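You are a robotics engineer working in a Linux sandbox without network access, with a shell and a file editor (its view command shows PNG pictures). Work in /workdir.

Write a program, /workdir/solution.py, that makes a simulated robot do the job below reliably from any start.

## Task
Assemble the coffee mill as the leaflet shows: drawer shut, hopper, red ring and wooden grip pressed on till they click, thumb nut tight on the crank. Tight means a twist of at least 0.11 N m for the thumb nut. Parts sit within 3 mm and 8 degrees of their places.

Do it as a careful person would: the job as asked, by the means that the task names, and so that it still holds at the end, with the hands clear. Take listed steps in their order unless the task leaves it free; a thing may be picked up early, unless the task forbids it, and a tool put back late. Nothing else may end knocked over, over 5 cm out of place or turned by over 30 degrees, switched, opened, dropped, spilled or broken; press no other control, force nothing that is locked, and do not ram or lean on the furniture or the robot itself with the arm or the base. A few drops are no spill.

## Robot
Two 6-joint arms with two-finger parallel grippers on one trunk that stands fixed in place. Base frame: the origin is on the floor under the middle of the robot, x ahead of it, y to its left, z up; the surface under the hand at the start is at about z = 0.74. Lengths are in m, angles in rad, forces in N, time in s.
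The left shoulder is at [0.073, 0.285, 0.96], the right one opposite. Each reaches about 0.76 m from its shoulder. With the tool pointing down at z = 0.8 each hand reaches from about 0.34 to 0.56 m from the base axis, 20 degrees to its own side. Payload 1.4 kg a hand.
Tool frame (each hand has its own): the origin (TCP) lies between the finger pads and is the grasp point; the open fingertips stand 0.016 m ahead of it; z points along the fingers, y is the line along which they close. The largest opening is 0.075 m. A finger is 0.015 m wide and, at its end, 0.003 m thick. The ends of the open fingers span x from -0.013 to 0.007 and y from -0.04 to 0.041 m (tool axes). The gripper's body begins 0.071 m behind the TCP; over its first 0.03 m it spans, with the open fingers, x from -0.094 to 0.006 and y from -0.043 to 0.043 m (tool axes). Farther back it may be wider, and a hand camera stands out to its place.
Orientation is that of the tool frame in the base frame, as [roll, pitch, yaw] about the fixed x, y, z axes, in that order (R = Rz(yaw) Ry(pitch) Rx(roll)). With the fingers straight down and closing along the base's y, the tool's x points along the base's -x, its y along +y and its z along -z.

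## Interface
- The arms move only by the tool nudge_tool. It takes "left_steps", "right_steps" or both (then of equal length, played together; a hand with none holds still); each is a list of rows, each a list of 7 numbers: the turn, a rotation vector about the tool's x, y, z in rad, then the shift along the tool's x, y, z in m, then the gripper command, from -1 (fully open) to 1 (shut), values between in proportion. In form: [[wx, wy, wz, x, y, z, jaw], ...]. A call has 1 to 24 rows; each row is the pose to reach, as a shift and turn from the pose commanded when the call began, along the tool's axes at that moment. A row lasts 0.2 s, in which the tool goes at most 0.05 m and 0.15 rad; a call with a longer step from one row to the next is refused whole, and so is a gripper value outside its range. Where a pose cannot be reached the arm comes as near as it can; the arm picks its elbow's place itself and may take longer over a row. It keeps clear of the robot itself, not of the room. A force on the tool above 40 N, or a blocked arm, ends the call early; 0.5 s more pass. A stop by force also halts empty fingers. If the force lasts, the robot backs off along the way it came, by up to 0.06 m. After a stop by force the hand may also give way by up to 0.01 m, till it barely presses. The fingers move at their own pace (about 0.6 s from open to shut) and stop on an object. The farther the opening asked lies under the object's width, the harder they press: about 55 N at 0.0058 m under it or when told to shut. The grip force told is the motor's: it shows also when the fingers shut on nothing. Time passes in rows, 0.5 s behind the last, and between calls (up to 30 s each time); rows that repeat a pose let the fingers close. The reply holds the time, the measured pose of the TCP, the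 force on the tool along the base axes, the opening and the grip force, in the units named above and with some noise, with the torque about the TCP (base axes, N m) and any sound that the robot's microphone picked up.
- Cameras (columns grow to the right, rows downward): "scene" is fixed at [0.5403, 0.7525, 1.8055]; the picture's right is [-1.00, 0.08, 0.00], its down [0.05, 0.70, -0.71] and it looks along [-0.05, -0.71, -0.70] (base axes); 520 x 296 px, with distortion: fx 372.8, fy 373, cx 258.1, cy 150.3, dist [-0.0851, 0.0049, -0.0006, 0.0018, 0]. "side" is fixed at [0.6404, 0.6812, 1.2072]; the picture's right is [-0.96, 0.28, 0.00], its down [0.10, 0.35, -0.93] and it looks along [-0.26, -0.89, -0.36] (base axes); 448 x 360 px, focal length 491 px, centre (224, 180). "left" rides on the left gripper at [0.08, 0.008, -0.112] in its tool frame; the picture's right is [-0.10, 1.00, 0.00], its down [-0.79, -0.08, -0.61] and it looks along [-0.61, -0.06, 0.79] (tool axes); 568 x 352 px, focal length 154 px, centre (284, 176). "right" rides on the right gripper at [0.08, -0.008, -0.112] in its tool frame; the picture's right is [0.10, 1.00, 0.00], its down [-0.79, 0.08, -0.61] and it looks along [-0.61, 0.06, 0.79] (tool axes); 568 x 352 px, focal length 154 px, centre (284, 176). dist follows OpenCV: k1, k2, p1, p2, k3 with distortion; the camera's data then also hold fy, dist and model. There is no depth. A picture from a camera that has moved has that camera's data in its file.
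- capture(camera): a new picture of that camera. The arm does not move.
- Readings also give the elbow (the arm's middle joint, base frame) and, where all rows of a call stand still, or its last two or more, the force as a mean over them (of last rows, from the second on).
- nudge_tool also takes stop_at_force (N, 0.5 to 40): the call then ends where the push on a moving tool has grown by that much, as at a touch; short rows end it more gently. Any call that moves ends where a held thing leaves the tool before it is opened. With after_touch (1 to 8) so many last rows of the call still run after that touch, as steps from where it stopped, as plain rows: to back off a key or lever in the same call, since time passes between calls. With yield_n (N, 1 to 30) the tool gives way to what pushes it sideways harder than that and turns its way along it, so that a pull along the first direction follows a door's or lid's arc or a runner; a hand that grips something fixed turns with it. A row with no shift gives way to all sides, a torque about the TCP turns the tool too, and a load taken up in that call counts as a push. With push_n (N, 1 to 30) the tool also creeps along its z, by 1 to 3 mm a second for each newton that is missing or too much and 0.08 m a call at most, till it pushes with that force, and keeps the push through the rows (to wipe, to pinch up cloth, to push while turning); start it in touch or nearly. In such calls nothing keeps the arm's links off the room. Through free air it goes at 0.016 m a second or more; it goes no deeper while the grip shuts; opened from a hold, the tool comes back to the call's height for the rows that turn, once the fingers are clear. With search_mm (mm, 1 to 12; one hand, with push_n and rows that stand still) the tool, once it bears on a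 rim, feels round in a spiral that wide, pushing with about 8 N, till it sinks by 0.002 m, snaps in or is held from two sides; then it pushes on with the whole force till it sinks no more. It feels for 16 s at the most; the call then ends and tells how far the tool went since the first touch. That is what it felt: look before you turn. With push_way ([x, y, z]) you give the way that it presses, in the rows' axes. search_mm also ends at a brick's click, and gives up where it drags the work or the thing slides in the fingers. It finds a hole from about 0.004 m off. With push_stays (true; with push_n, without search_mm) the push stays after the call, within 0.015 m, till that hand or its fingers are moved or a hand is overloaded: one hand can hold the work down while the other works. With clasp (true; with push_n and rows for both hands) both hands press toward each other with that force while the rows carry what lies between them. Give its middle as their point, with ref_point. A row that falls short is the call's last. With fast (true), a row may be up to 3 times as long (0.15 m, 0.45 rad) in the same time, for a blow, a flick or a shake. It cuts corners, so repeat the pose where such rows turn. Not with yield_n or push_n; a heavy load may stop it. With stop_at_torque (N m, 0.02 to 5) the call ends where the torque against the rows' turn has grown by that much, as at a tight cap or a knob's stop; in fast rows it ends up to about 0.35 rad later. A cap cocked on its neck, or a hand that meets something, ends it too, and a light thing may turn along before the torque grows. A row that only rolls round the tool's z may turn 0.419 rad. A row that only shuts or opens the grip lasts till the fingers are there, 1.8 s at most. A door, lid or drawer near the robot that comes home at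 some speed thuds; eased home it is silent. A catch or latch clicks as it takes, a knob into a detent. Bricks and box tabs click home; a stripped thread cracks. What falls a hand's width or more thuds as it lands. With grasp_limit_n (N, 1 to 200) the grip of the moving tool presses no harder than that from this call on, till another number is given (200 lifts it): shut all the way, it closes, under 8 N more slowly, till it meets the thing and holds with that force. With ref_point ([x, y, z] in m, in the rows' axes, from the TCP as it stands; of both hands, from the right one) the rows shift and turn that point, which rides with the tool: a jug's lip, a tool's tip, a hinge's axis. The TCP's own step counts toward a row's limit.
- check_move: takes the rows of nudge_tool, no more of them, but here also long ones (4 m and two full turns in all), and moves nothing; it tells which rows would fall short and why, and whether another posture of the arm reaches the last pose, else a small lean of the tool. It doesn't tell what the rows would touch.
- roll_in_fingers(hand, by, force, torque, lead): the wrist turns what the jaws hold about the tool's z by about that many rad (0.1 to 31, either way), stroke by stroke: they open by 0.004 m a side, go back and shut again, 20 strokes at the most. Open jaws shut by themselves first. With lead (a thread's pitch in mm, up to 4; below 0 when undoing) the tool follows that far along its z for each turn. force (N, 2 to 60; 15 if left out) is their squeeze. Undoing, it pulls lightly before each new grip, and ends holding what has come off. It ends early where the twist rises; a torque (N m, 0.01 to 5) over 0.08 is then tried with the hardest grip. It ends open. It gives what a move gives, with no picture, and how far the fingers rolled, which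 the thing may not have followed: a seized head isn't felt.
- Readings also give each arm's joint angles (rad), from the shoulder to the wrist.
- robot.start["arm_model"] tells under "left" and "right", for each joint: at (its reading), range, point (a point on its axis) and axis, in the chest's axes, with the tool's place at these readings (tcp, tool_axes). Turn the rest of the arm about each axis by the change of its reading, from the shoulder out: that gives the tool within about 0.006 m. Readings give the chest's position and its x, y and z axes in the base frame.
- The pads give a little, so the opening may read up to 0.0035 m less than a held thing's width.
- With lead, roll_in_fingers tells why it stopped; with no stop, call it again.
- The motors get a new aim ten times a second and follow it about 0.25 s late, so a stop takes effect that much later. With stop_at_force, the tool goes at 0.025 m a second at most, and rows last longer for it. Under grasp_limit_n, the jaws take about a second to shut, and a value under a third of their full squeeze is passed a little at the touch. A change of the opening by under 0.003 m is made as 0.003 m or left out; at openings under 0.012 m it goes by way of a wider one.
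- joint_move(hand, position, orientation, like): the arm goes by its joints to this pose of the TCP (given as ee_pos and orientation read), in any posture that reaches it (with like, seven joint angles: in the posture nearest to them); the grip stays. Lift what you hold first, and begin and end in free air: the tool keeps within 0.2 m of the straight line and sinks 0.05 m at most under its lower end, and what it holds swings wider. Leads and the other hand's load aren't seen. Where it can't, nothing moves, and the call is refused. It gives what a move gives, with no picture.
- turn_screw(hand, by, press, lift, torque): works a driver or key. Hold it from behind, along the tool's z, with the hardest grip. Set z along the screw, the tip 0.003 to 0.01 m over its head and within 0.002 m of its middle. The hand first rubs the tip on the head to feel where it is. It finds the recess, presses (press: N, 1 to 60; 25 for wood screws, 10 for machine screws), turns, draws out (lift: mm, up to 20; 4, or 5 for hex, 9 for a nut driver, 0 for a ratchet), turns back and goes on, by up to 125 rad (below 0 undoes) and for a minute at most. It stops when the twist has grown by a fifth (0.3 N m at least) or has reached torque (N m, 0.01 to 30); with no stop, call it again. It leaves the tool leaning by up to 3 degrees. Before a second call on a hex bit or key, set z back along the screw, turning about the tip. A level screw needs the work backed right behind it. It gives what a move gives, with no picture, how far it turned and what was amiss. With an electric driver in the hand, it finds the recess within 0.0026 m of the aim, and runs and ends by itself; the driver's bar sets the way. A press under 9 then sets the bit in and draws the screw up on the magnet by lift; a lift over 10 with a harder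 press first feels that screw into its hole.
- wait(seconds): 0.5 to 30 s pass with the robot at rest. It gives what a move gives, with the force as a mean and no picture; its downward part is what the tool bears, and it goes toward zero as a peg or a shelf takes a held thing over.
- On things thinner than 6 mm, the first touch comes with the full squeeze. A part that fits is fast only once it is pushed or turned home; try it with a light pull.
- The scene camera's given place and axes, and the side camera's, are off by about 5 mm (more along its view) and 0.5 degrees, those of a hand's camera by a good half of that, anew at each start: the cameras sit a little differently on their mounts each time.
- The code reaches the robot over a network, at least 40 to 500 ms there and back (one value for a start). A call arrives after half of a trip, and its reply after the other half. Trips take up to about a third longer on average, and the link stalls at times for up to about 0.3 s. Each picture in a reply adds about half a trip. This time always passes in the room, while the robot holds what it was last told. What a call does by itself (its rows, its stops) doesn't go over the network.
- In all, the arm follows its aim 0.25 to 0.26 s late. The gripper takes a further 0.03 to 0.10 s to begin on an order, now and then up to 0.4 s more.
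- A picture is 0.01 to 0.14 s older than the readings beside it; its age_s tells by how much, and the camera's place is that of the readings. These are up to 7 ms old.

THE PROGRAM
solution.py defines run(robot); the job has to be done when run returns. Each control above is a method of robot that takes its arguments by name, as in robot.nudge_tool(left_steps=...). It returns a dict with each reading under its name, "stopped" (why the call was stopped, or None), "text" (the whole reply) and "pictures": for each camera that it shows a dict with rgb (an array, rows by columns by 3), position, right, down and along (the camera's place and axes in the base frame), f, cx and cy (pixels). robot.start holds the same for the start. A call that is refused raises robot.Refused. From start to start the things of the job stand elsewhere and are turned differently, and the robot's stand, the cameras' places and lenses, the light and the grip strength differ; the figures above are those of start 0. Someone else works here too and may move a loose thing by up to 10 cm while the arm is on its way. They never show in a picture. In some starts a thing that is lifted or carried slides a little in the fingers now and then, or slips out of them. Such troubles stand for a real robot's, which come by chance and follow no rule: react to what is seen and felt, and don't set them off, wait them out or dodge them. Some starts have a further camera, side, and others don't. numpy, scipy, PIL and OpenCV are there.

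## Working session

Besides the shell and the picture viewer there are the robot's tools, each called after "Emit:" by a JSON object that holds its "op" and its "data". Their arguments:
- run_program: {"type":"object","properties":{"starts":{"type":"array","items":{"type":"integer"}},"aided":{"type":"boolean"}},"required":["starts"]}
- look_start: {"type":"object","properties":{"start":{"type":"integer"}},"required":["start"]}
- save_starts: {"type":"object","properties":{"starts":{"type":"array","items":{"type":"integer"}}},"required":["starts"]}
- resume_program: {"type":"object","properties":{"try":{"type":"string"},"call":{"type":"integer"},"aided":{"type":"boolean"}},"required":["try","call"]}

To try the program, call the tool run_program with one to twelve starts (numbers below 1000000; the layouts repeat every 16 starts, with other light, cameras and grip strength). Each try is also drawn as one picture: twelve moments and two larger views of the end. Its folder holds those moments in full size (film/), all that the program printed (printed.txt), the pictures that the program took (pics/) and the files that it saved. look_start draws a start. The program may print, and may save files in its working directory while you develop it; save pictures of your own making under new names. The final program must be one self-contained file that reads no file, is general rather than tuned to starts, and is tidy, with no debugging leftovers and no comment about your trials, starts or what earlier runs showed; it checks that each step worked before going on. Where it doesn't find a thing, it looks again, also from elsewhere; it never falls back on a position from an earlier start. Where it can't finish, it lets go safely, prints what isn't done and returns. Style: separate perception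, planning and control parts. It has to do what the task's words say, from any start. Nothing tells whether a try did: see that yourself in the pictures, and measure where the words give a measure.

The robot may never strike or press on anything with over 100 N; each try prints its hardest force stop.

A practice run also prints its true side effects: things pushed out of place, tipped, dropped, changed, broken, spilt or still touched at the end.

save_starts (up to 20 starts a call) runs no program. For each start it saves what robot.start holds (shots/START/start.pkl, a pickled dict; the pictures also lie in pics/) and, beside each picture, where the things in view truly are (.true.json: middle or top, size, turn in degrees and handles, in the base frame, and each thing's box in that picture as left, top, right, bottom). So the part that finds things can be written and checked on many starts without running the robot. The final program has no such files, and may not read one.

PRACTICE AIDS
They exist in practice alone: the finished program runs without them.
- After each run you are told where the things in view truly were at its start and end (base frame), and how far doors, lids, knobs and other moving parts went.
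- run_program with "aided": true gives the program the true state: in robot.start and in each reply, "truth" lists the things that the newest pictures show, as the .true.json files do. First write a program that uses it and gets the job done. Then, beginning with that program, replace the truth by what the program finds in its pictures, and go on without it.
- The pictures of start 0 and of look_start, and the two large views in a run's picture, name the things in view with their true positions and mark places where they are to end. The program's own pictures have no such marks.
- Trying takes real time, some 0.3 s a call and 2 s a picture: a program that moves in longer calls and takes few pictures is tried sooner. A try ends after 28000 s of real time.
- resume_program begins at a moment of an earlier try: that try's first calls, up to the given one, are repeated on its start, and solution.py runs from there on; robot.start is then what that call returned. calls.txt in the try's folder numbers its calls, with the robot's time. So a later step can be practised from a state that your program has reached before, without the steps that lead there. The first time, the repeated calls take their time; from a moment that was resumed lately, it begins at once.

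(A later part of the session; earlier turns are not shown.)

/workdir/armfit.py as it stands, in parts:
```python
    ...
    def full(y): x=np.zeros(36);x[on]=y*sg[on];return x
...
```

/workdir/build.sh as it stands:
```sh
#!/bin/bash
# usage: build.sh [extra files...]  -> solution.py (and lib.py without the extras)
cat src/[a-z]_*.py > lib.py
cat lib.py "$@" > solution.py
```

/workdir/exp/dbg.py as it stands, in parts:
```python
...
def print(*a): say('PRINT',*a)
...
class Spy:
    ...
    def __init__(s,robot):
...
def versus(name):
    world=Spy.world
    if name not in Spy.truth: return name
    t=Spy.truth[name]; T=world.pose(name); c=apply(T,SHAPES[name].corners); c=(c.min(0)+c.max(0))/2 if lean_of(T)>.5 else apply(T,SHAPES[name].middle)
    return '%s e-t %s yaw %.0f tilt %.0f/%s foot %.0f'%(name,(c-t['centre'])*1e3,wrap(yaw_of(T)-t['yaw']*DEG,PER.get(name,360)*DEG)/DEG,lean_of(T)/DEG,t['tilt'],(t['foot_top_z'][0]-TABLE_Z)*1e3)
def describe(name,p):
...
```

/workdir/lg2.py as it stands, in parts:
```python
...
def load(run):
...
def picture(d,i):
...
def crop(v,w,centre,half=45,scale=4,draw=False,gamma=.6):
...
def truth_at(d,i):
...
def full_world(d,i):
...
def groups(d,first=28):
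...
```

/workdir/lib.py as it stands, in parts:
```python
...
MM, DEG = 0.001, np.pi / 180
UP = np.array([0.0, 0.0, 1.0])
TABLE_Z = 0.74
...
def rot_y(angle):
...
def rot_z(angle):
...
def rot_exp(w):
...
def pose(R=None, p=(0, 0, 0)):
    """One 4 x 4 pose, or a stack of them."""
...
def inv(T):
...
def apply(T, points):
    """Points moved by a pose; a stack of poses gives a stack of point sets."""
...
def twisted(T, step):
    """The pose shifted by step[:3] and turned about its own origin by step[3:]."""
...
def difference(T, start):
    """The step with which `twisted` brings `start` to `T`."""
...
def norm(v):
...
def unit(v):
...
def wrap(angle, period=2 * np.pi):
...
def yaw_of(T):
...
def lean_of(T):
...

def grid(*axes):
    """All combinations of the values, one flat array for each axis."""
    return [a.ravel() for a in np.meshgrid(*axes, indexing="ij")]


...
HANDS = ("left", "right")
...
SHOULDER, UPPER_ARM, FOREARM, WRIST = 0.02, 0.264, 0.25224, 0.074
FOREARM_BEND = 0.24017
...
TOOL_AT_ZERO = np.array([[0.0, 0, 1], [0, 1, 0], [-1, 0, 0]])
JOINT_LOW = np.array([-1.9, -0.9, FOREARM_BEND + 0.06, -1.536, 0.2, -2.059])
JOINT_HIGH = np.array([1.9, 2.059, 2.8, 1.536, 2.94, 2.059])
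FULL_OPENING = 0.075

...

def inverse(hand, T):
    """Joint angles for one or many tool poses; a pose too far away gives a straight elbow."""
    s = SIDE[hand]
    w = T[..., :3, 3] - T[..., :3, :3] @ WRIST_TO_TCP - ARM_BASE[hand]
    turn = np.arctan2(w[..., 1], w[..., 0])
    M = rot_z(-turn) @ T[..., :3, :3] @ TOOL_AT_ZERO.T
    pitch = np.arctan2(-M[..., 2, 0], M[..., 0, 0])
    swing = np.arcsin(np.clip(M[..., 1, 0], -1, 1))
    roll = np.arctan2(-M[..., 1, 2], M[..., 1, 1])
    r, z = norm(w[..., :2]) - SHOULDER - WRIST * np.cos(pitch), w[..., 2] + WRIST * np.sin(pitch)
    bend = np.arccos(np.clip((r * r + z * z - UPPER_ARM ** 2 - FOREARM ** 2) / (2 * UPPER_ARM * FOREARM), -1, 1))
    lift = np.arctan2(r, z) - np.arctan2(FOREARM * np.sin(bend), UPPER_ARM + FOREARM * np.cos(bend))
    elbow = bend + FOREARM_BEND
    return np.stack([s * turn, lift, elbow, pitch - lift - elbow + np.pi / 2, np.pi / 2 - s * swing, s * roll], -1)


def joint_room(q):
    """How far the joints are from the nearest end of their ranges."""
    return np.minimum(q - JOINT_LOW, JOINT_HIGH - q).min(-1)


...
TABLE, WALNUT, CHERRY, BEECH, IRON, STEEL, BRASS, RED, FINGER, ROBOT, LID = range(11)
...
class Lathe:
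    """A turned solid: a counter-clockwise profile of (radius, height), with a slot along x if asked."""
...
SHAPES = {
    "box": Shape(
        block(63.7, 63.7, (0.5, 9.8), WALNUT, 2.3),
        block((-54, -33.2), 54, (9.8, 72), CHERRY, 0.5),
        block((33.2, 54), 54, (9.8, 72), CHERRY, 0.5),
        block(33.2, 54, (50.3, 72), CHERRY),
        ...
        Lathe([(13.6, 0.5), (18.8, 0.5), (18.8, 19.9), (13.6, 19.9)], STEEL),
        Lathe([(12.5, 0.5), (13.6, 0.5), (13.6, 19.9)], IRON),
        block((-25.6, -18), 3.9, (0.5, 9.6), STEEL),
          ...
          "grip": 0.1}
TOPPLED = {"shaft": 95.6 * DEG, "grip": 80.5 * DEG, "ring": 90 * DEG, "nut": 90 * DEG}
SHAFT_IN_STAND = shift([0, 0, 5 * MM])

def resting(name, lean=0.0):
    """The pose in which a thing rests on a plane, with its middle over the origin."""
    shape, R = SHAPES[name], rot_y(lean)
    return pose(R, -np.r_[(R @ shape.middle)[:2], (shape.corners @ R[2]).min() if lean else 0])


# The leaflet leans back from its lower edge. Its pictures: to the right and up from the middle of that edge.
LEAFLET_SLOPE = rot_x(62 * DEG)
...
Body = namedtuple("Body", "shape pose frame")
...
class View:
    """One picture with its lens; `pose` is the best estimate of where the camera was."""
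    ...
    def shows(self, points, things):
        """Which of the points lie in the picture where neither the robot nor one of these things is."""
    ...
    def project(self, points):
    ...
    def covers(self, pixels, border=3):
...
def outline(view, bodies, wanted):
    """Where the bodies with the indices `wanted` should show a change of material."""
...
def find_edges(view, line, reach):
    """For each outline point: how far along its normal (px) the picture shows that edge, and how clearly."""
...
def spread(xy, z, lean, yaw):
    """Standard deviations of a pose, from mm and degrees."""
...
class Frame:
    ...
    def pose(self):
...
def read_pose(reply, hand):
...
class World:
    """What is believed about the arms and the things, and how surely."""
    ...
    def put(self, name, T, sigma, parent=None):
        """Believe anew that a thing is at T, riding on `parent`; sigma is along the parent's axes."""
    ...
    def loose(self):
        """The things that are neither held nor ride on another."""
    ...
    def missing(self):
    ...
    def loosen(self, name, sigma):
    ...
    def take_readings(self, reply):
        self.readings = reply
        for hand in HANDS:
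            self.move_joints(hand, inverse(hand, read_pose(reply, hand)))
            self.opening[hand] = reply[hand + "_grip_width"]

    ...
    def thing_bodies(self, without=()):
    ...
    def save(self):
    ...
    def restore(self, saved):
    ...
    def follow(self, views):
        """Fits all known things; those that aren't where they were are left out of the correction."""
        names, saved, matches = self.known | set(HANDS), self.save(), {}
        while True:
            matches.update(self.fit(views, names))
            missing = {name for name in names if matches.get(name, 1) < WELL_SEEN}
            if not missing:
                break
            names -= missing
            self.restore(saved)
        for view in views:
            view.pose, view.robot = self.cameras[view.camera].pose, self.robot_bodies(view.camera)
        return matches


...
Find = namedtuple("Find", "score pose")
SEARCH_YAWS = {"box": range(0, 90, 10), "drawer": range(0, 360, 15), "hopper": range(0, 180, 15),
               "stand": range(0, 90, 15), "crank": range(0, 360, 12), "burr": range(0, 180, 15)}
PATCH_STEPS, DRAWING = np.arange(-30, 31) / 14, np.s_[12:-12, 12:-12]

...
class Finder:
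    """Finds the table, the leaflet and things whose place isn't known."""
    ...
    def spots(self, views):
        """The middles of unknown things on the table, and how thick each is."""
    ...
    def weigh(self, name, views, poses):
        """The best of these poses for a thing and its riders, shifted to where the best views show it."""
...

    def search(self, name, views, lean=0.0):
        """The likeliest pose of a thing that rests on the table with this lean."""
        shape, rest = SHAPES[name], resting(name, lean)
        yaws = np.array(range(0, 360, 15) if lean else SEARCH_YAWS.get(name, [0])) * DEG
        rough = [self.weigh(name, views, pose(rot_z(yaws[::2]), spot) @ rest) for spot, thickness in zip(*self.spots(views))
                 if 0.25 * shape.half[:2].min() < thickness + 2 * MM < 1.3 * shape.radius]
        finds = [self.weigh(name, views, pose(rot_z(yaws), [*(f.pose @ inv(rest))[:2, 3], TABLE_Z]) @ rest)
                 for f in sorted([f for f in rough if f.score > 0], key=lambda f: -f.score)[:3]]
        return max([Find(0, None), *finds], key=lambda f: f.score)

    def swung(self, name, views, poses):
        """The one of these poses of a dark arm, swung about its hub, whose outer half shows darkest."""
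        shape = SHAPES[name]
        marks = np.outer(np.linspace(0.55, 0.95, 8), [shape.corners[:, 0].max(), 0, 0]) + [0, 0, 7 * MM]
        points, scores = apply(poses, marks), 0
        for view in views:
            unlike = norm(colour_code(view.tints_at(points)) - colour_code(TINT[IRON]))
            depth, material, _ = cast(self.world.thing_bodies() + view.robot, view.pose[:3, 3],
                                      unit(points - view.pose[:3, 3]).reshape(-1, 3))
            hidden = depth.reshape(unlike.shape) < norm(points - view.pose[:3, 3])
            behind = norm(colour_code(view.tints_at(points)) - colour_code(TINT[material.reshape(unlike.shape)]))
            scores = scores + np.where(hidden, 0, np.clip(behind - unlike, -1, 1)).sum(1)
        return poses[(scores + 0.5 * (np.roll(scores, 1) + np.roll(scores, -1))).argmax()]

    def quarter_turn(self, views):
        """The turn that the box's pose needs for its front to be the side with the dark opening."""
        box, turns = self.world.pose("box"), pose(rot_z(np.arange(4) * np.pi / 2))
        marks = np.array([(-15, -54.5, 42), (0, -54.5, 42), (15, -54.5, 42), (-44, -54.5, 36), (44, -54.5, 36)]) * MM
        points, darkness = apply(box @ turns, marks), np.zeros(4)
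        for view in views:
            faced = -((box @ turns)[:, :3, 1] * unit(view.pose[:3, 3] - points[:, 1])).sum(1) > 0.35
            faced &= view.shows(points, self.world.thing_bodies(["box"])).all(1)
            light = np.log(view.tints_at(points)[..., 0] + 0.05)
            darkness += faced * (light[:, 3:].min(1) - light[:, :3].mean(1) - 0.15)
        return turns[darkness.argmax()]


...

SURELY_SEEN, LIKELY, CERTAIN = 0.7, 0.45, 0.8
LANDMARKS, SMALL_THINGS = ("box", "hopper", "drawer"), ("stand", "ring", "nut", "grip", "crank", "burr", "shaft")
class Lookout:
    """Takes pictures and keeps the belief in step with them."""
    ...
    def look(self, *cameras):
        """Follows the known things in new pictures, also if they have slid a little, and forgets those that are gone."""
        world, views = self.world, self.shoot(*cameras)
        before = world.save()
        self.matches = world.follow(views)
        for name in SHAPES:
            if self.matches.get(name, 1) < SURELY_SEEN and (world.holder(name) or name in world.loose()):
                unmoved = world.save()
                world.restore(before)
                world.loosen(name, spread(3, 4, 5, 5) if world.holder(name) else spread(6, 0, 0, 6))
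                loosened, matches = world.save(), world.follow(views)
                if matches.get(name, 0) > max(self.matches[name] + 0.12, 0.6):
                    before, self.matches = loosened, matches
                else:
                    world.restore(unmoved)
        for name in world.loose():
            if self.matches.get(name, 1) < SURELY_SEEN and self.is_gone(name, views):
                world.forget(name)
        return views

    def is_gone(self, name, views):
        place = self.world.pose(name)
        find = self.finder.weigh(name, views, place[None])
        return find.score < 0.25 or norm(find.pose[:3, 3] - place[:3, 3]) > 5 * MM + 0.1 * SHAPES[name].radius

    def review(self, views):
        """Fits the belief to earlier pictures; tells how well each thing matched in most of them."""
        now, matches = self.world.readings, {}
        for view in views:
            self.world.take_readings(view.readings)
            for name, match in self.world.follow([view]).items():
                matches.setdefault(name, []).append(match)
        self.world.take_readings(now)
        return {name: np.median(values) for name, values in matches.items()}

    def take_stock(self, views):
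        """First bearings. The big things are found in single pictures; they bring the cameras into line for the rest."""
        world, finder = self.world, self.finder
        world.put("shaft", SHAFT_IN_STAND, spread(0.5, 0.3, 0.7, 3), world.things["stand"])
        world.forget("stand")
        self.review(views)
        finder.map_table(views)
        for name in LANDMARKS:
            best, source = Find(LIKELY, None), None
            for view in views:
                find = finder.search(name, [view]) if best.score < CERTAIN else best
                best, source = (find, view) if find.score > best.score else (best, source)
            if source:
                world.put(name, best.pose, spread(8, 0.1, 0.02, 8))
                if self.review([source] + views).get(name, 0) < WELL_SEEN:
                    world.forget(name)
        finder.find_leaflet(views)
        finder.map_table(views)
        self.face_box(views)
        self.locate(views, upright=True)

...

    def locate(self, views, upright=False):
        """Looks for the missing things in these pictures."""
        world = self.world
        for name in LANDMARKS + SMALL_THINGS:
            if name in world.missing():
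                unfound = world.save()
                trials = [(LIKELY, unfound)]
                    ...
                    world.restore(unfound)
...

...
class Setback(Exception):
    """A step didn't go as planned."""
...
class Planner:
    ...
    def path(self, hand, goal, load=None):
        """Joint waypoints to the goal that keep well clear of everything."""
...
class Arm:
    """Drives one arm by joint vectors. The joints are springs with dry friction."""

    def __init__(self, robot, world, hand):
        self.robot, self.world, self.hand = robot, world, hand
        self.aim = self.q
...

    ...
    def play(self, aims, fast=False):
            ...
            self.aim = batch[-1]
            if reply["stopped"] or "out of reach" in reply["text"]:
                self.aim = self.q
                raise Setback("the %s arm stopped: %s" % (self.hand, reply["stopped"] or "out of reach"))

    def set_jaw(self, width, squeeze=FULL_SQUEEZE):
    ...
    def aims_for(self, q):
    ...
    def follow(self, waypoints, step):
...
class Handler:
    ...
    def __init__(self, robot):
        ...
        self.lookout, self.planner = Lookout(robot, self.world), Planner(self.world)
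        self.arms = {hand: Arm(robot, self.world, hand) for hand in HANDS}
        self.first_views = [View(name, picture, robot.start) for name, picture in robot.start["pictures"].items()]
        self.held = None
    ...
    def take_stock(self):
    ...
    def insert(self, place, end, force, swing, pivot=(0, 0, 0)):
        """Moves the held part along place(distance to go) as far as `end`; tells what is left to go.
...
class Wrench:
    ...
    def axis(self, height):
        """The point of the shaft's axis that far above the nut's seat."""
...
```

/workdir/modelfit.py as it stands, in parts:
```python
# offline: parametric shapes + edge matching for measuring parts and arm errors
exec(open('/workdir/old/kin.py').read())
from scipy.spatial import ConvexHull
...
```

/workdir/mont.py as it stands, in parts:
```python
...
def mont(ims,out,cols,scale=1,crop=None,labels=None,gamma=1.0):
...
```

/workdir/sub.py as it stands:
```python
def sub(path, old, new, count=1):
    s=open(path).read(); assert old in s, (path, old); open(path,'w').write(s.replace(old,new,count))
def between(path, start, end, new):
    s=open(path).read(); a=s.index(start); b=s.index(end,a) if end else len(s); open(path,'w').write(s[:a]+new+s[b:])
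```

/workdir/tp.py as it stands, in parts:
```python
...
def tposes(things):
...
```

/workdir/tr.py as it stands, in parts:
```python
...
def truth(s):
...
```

```bash
cd /workdir
cat > /tmp/e1.py <<'E'
import sys; sys.path.insert(0,'/workdir')
from sub import *
A,B,C,D,E,F,G,H=['src/'+n+'.py' for n in 'a_geometry b_shapes c_tracking d_finding e_planning f_control g_handling h_assembly'.split()]
sub(A,'''JOINT_LOW = np.array([-1.9, -0.9, FOREARM_BEND + 0.06, -1.536, 0.2, -2.059])
JOINT_HIGH = np.array([1.9, 2.059, 2.8, 1.536, 2.94, 2.059])
''','''JOINT_LOW = np.array([-1.9, -0.9, 0.44, -1.536, 0.2, -2.059])
JOINT_HIGH = np.array([1.9, 2.059, 2.8, 1.536, 2.94, 2.059])
LEAST_BEND, STRETCH_RESERVE = 0.32, np.array([0, 0, 0.12, 0, 0, 0])
''')
sub(A,'''def inverse(hand, T):
    """Joint angles for one or many tool poses; a pose too far away gives a straight elbow."""''','''def inverse(hand, T, least_bend=LEAST_BEND):
    """Joint angles for one or many tool poses; toward a pose that is too far the arm is stretched out."""''')
sub(A,'''    bend = np.arccos(np.clip((r * r + z * z - UPPER_ARM ** 2 - FOREARM ** 2) / (2 * UPPER_ARM * FOREARM), -1, 1))
''','''    cosine = (r * r + z * z - UPPER_ARM ** 2 - FOREARM ** 2) / (2 * UPPER_ARM * FOREARM)
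    bend = np.arccos(np.clip(cosine, -1, np.cos(least_bend)))
''')
sub(A,'np.minimum(q - JOINT_LOW, JOINT_HIGH - q)','np.minimum(q - JOINT_LOW - STRETCH_RESERVE, JOINT_HIGH - q)')
sub(A,'''def grid(*axes):''','''def spin_of(T):
    """How far a toppled thing is rolled about its own axis."""
    return np.arctan2(T[2, 1], -T[2, 0]) if lean_of(T) > np.pi / 4 else 0.0


def grid(*axes):''')
sub(C,'inverse(hand, read_pose(reply, hand))','inverse(hand, read_pose(reply, hand), 0)')
sub(B,'''        Lathe([(12.5, 0.5), (13.6, 0.5), (13.6, 19.9)], IRON),''','''        Lathe([(0, 0.5), (13.6, 0.5), (13.6, 19.9), (12.5, 1), (0, 1)], IRON),''')
sub(B,'''TOPPLED = {"shaft": 95.6 * DEG, "grip": 80.5 * DEG,''','''TOPPLED = {"shaft": 95.6 * DEG, "hopper": 73.5 * DEG, "grip": 80.5 * DEG,''')
between(B,'def resting(','# The leaflet leans','''def resting(name, lean=0.0, spin=0.0):
    """The pose in which a thing rests on a plane, with its middle over the origin."""
    shape, R = SHAPES[name], rot_y(lean)
    return pose(R @ rot_z(spin), -np.r_[(R @ shape.middle)[:2], (shape.corners @ R[2]).min() if lean else 0])


def settled(name, T):
    """The pose that a thing takes when it is let go on the table at T."""
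    lean = TOPPLED[name] if lean_of(T) > np.pi / 4 else 0.0
    R = rot_exp(unit(np.cross(UP, T[:3, 2])) * (lean - lean_of(T))) @ T[:3, :3]
    return pose(R, [*T[:2, 3], TABLE_Z + resting(name, lean)[2, 3]])


''')
# control
sub(F,'''    def __init__(self, robot, world, hand):
        self.robot, self.world, self.hand = robot, world, hand''','''    def __init__(self, robot, world, hand, arms):
        self.robot, self.world, self.hand, self.arms = robot, world, hand, arms''')
sub(F,'''            if reply["stopped"] or "out of reach" in reply["text"]:
                self.aim = self.q
                raise Setback("the %s arm stopped: %s" % (self.hand, reply["stopped"] or "out of reach"))
''','''            if reply["stopped"]:
                for arm in self.arms.values():
                    arm.aim = arm.q
                raise Setback(reply["stopped"])
            if "out of reach" in reply["text"]:
                self.world.take_readings(self.robot.wait(seconds=1.5))
                self.aim = self.aims_for(self.q)
                raise Setback("the %s arm fell short" % self.hand)
''')
sub(G,'''        self.arms = {hand: Arm(robot, self.world, hand) for hand in HANDS}
''','''        self.arms = {}
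        for hand in HANDS:
            self.arms[hand] = Arm(robot, self.world, hand, self.arms)
''')
# finding
between(D,'    def swung(','    def quarter_turn(','''    def best_turn(self, name, views, turns, axis):
        """Of these turns about an axis through the thing's origin: the pose in which its outline is best seen."""
        world, group = self.world, self.world.group(name)
        start, others = world.pose(name), world.thing_bodies(group)
        poses, scores = [twisted(start, np.r_[0, 0, 0, turn * axis]) for turn in turns], np.zeros(len(turns))
        for (k, T), view in itertools.product(enumerate(poses), views):
            bodies = [Body(SHAPES[part], T @ inv(start) @ world.pose(part), None) for part in group]
            line = outline(view, bodies + others + view.robot, range(len(group)))
            if len(line.pixels):
                offset, clarity = find_edges(view, line, np.full(len(line.pixels), 2.5))
                scores[k] += (clarity / (1 + (offset / 2) ** 2) - 0.25).sum()
        return poses[(scores + 0.5 * (np.roll(scores, 1) + np.roll(scores, -1))).argmax()]

''')
E
python /tmp/e1.py && ./build.sh exp/dbg.py && cat > t9.py <<'E'
import sys,time
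from lg2 import *
# best_turn for burr, hopper (loose, near) and crank (mounted)
for run in sys.argv[1:]:
    d=load(run); out={'burr':[],'hopper':[],'crank':[]}; t0=time.time(); n0=0
    for g in groups(d):
        if len(g)>2: continue
        w=full_world(d,g[0]); t=truth_at(d,g[-1]); vs=[view(d,i) for i in g]
        todo=[n for n in ('burr','hopper') if n in w.known and n in w.loose() and t[n]['tilt']<5 and len(out[n])<12]
        if w.things['nut'].parent is w.things['box'] and t['nut']['foot_top_z'][0]<.912 and len(out['crank'])<16 and g[0]%2: todo.append('crank')
        if not todo: continue
        m=w.follow(vs)
        for n in todo:
            dist=min(norm(v.pose[:3,3]-w.pose(n)[:3,3]) for v in vs)
            if n!='crank' and (n not in m or dist>.36): continue
            if n=='crank': w.put(n,pose(rot_z(1.),w.pose('shaft')[:3,3]+[0,0,.1015]),np.ones(6),w.things['box'])
            per=360 if n=='crank' else 180
            T=Finder(w).best_turn(n,vs,np.arange(2,per,5)*DEG,UP); n0+=1
            out[n].append('%.0f(%.0f)'%(wrap(yaw_of(T)/DEG-t[n]['yaw'],per),dist*100))
    print(run,'%.1fs'%((time.time()-t0)/max(n0,1)),' | '.join(n+' '+' '.join(v) for n,v in out.items()),flush=True)
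E
(python t9.py 020_start0 020_start2 020_start7 & python t9.py 020_start10 020_start3 020_start4; wait)
```

```text
020_start0 1.7s burr 2(27) -3(28) 2(26) 2(24) 2(26) 2(18) -3(16) -4(18) 6(16) 2(18) 2(16) 3(18) | hopper  | crank 
020_start10 1.2s burr -3(29) 2(28) 2(28) 2(28) -3(32) 2(20) 2(17) | hopper 2(27) 2(24) 2(27) 2(31) 2(31) -3(32) -3(32) -3(32) -3(32) -3(32) 1(21) -4(18) | crank -3(15) -3(14) -1(14) -4(14) -2(14) -5(14) -2(14) 0(16) 1(20) -94(39) -94(39) -4(20) -4(19)
020_start2 1.1s burr -2(31) -2(29) -3(31) 2(24) -3(24) 2(22) 3(20) 3(22) 3(19) 2(19) -12(16) | hopper 2(33) -3(33) -3(33) -3(34) 2(22) 2(19) | crank 
020_start3 1.5s burr -4(35) 1(21) 1(17) | hopper -88(24) 2(17) 2(16) -2(18) -2(23) 1(19) | crank -2(15) 1(15) -1(15) -2(15) -3(15) -1(17) 9(21) -1(17) -1(16) 0(19)
020_start4 5.6s burr 2(13) | hopper  | crank 
020_start7 1.0s burr -3(35) 2(33) 2(35) -63(12) 88(11) 3(15) 18(13) 13(15) 3(19) -3(16) | hopper -12(31) -17(29) -12(29) -12(31) 3(33) 3(32) 3(30) 3(30) 3(30) 3(35) 3(35) 3(34) | crank -4(16) 23(15) 19(15) 19(16) 16(42) 1(15) 1(15) 2(81) 2(81) 2(81) 2(81) 2(81) 2(81) 2(81)
```

```bash
cd /workdir && cat > /tmp/hd.py <<'E'
import sys; sys.path.insert(0,'/workdir')
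from sub import *
A,B,C,D,E,F,G,H=['/workdir/src/'+n+'.py' for n in 'a_geometry b_shapes c_tracking d_finding e_planning f_control g_handling h_assembly'.split()]
E
cp /tmp/hd.py hd.py; cat > /tmp/e2.py <<'E'
from hd import *
between(D,'    def search(','    def best_turn(','''    def search(self, name, views, lean=0.0):
        """The likeliest poses of a thing that rests on the table with this lean, the best first."""
        shape = SHAPES[name]
        yaws = np.array(range(0, 360, 15) if lean else SEARCH_YAWS.get(name, [0])) * DEG
        rests = [resting(name, lean, spin * DEG) for spin in (range(0, 180, 45) if lean and name in TWO_ENDED else [0])]

        def best_at(spot, yaws, rests):
            return self.weigh(name, views, np.vstack([pose(rot_z(yaws), [*spot[:2], TABLE_Z]) @ rest for rest in rests]))

        def ranked(finds):
            return sorted([find for find in finds if find.score > 0], key=lambda find: -find.score)

        rough = ranked(best_at(spot, yaws[::2], rests[:1]) for spot, thickness in zip(*self.spots(views))
                       if 0.25 * shape.half[:2].min() < thickness + 2 * MM < 1.3 * shape.radius)
        return ranked(best_at(apply(find.pose, shape.middle), yaws, rests) for find in rough[:3])

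''')
sub(D,'''PATCH_STEPS, DRAWING''','''TWO_ENDED = ("burr", "hopper")
PATCH_STEPS, DRAWING''')
sub(D,'''            if self.matches.get(name, 1) < SURELY_SEEN and self.is_gone(name, views):''','''            if self.matches.get(name, 1) < HARDLY_SEEN and self.is_gone(name, views):''')
between(D,'    def is_gone(','    def review(','''    def near_views(self, name, views):
        """The views that show the thing's place large and free, the largest first."""
        world, shape = self.world, SHAPES[name]
        centre, others = apply(world.pose(name), shape.middle[None]), world.thing_bodies(world.group(name))
        marks = apply(world.pose(name), shape.feelers)
        sizes = {view: view.focal[0] * shape.radius / norm(view.pose[:3, 3] - centre[0]) for view in views
                 if view.covers(view.project(centre), 20)[0] and view.shows(marks, others).mean() > 0.5}
        return dict(sorted(sizes.items(), key=lambda item: -item[1]))

    def is_gone(self, name, views):
        if max(self.near_views(name, views).values(), default=0) < 11:
            return False
        place = self.world.pose(name)
        find = self.finder.weigh(name, views, place[None])
        return self.matches[name] < 0.2 or find.score < 0.25 or norm(find.pose[:3, 3] - place[:3, 3]) > 6 * MM

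    def mend_spin(self, name, views):
        """Lugs and bridge are small marks on round things: tries all the ways in which they may point."""
        if name in TWO_ENDED and views:
            place = self.world.pose(name)
            best = self.finder.best_turn(name, views, np.arange(-90, 90, 6) * DEG, place[:3, 2])
            if norm(difference(best, place)[3:]) > 15 * DEG:
                self.world.things[name].value = best
                self.world.loosen(name, np.r_[0, 0, 0, 5 * DEG * np.abs(place[:3, 2])])
                self.review(views)

''')
sub(D,'''            for view in views:
                find = finder.search(name, [view]) if best.score < CERTAIN else best
                best, source = (find, view) if find.score > best.score else (best, source)
''','''            for view in views:
                for find in finder.search(name, [view])[:1] if best.score < CERTAIN else []:
                    best, source = (find, view) if find.score > best.score else (best, source)
''')
sub(D,'self.locate(views, upright=True)','self.locate(views, LIKELY, upright=True)')
sub(D,'SURELY_SEEN, LIKELY, CERTAIN = 0.7, 0.45, 0.8','HARDLY_SEEN, SURELY_SEEN = 0.4, 0.7\nLIKELY, PLAIN, CERTAIN = 0.45, 0.65, 0.8')
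between(D,'    def locate(',None,'''    def locate(self, views, least, upright=False):
        """Looks for the missing things in these pictures."""
        world = self.world
        for name in LANDMARKS + SMALL_THINGS:
            if name in world.missing():
                leans = [0] if upright or name not in TOPPLED else [0, TOPPLED[name]]
                finds = [find for lean in leans for find in self.finder.search(name, views, lean)]
                unfound = world.save()
                best, belief = least, unfound
                for find in sorted(finds, key=lambda find: -find.score)[:4]:
                    if (find.score + 1) / 2 > best:
                        score = self.try_find(name, views, find)
                        best, belief = (score, world.save()) if score > best else (best, belief)
                        world.restore(unfound)
                world.restore(belief)

    def try_find(self, name, views, find):
        """Believes the thing to be where its colours are; tells how well colours and outline agree with that."""
        world, place, lean = self.world, find.pose, lean_of(find.pose)
        if name in ("box", "stand"):
            turn = yaw_of(world.pose(name)) - yaw_of(place)
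            place = place @ pose(rot_z(turn - wrap(turn, np.pi / 2)))
        world.put(name, place, spread(5, 0.1 + lean / 2, 0.02 + 4 * lean, 8))
        near = list(self.near_views(name, views))[:5]
        self.review(near[::-1])
        self.mend_spin(name, near[:2])
        match = self.review(near[:3]).get(name, find.score)
        return (find.score + match) / 2 - 0.05 * (lean > 0.1) if match > HARDLY_SEEN else 0
''')
E
python /tmp/e2.py; sed -i "s|hook(Lookout,'try_find'.*|hook(Lookout,'try_find',after=lambda s,r,n,v,f: say('  find','%.2f col %.2f'%(r,f.score),len(v),versus(n)) if len(Spy.log)>45 or r<.7 else None)|" exp/dbg.py; ./build.sh exp/dbg.py; cat > t7.py <<'E'
import sys,time
from lg2 import *
PER={'stand':90,'hopper':180,'burr':180,'ring':1,'nut':1,'grip':1}
def survey(d,log=print,n=28):
    w=World(d['start']); L=Lookout(None,w); truth={}
    views=[]; last=d['start']
    for i,l in enumerate(d['log'][:n]):
        truth.update(tposes(l['reply'].get('truth') or []))
        if l['call']=='capture': views.append(View(*picture(d,i),last))
        else: last=l['reply']
    views+=[View(c,p,d['start']) for c,p in d['start']['pictures'].items()]
    views.sort(key=lambda v:v.camera!='scene'); w.take_readings(last)
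    out=[]; tf=L.try_find
    def spy(n,vs,f):
        r=tf(n,vs,f); out.append('%s%.0f/%.0f'%(n[:2],f.score*100,r*100)); return r
    L.try_find=spy
    def err(n,T): return (n[:2],norm(T[:2,3]-truth[n][:2,3])*1e3,wrap(yaw_of(T)-yaw_of(truth[n]),PER.get(n,360)*DEG)/DEG)
    t0=time.time(); L.take_stock(views)
    es=[err(n,w.pose(n)) for n in SHAPES if n in w.known and n!='shaft']
    log(' '.join(out),'t %.0f'%(time.time()-t0),len(w.fixtures),'|',' '.join('%s %.0f/%.0f'%e for e in es if e[1]>10 or abs(e[2])>6),w.missing(),flush=True)
    return w,views
if __name__=='__main__':
    for s in sys.argv[1:]: survey(load(s),lambda *a,**k:print(s[-7:],*a,**k))
E
(python t7.py 019_start{16..24} > /tmp/a.txt & python t7.py 019_start{25..27} 020_start{0,2,3,4,7,10} > /tmp/b.txt; wait); cat /tmp/a.txt /tmp/b.txt
```

```text
start16 st91/96 ri89/95 nu89/95 gr92/96 cr87/94 bu80/90 t 44 1 | ri 10/-0 []
start17 st92/96 ri91/96 nu88/94 gr89/95 cr87/93 bu80/89 t 41 1 |  []
start18 st94/97 ri93/96 nu82/91 gr88/94 cr91/95 bu81/90 t 43 1 |  []
start19 st92/96 ri90/95 nu88/94 gr90/95 cr86/93 bu83/83 t 39 1 | ho 10/-0 gr 10/0 []
start20 st93/96 ri89/95 nu93/97 gr90/95 cr93/96 bu84/91 t 44 1 |  []
start21 st95/97 ri92/96 nu87/93 gr89/95 cr90/95 bu85/90 t 49 1 |  []
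start22 st93/97 ri87/93 nu89/95 gr89/95 cr90/95 bu84/84 t 47 1 |  []
start23 st92/96 ri90/95 nu91/96 gr88/94 cr92/96 cr92/95 bu83/83 t 40 1 |  []
start24 st91/95 ri93/97 nu90/95 gr90/95 cr88/94 bu81/86 t 37 1 |  []
start25 st95/98 ri90/95 nu85/92 gr89/94 cr94/97 bu80/80 t 46 1 |  []
start26 st94/97 ri90/95 nu88/94 gr91/95 cr86/93 cr86/93 bu84/91 t 42 1 |  []
start27 st94/97 ri91/96 nu90/95 gr91/95 cr87/94 bu83/91 t 40 1 |  []
_start0 st93/96 ri92/90 nu91/95 gr93/97 cr88/94 bu79/89 t 41 1 |  []
_start2 st94/97 ri92/96 nu84/88 gr85/93 cr92/95 cr92/95 bu73/81 t 47 1 |  []
_start3 st90/95 ri90/95 nu90/95 gr90/95 cr84/92 bu78/75 bu56/56 bu53/53 t 41 1 |  []
_start4 st91/96 ri88/94 nu96/98 gr88/94 cr91/95 bu80/90 t 47 1 |  []
_start7 st94/97 ri90/95 nu91/96 gr87/93 cr88/94 bu81/81 t 36 1 |  []
start10 st94/97 ri89/94 nu86/93 gr90/95 cr88/93 bu81/90 t 37 1 |  []
```

```bash
cd /workdir && python - <<'E'
from hd import *
sub(D,'LIKELY, PLAIN, CERTAIN = 0.45, 0.65, 0.8','POSSIBLE, LIKELY, PLAIN, CERTAIN = 0.45, 0.6, 0.7, 0.8')
sub(D,'best, source = Find(LIKELY, None), None','best, source = Find(POSSIBLE, None), None')
E
./build.sh exp/dbg.py; cat > t10.py <<'E'
import sys,time
from lg2 import *
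d=load(sys.argv[1]); name=sys.argv[2]; ims=[];lab=[]
for g in [g for g in groups(d) if len(g)>2 and int(sys.argv[3])<=g[0]<=int(sys.argv[4])]:
    w=full_world(d,g[0]); t=truth_at(d,g[-1]); vs=[view(d,i) for i in g]; L=Lookout(None,w); tf=L.try_find; t0=time.time()
    def spy(n,vs,f):
        r=tf(n,vs,f); print(' ',n,'col %.2f tot %.2f lean %.0f spin %.0f'%(f.score,r,lean_of(w.pose(n))/DEG,spin_of(w.pose(n))/DEG),err(w,t,n)); return r
    L.try_find=spy; L.review(vs); L.locate(vs,PLAIN); print(g[0]+1,w.missing(),'%.0fs'%(time.time()-t0),t[name]['centre'],t[name]['yaw'],t[name]['tilt'])
    for v in list(L.near_views(name,vs))[:2]: ims.append(crop(v,w,np.array(t[name]['centre']),42,3,1)); lab.append('%d %s'%(g[0],v.camera))
mont(ims,'v/a.png',4,labels=lab)
E
python t10.py 020_start2 hopper 240 290
```

```text
  hopper col 0.92 tot 0.91 lean 74 spin 37 [ 4.56 -4.9   6.04]
249 [] 3s [0.434, -0.302, 0.778] 97.0 74
  hopper col 0.90 tot 0.90 lean 74 spin 36 [ 4.22 -4.74  5.84]
258 [] 2s [0.434, -0.302, 0.778] 97.0 74
  hopper col 0.86 tot 0.87 lean 75 spin 30 [ 2.77 -3.35  5.74]
  hopper col 0.86 tot 0.87 lean 74 spin 30 [ 2.27 -2.8   5.6 ]
270 [] 4s [0.429, -0.317, 0.777] 106.0 74
  box col 0.75 tot 0.84 lean 0 spin 0 [3.12 0.97 0.29]
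  hopper col 0.89 tot 0.89 lean 73 spin 141 [ 2.63 -3.96  5.89]
  hopper col 0.89 tot 0.89 lean 73 spin 141 [ 2.97 -3.94  5.91]
282 [] 5s [0.451, -0.348, 0.778] -31.0 74
```

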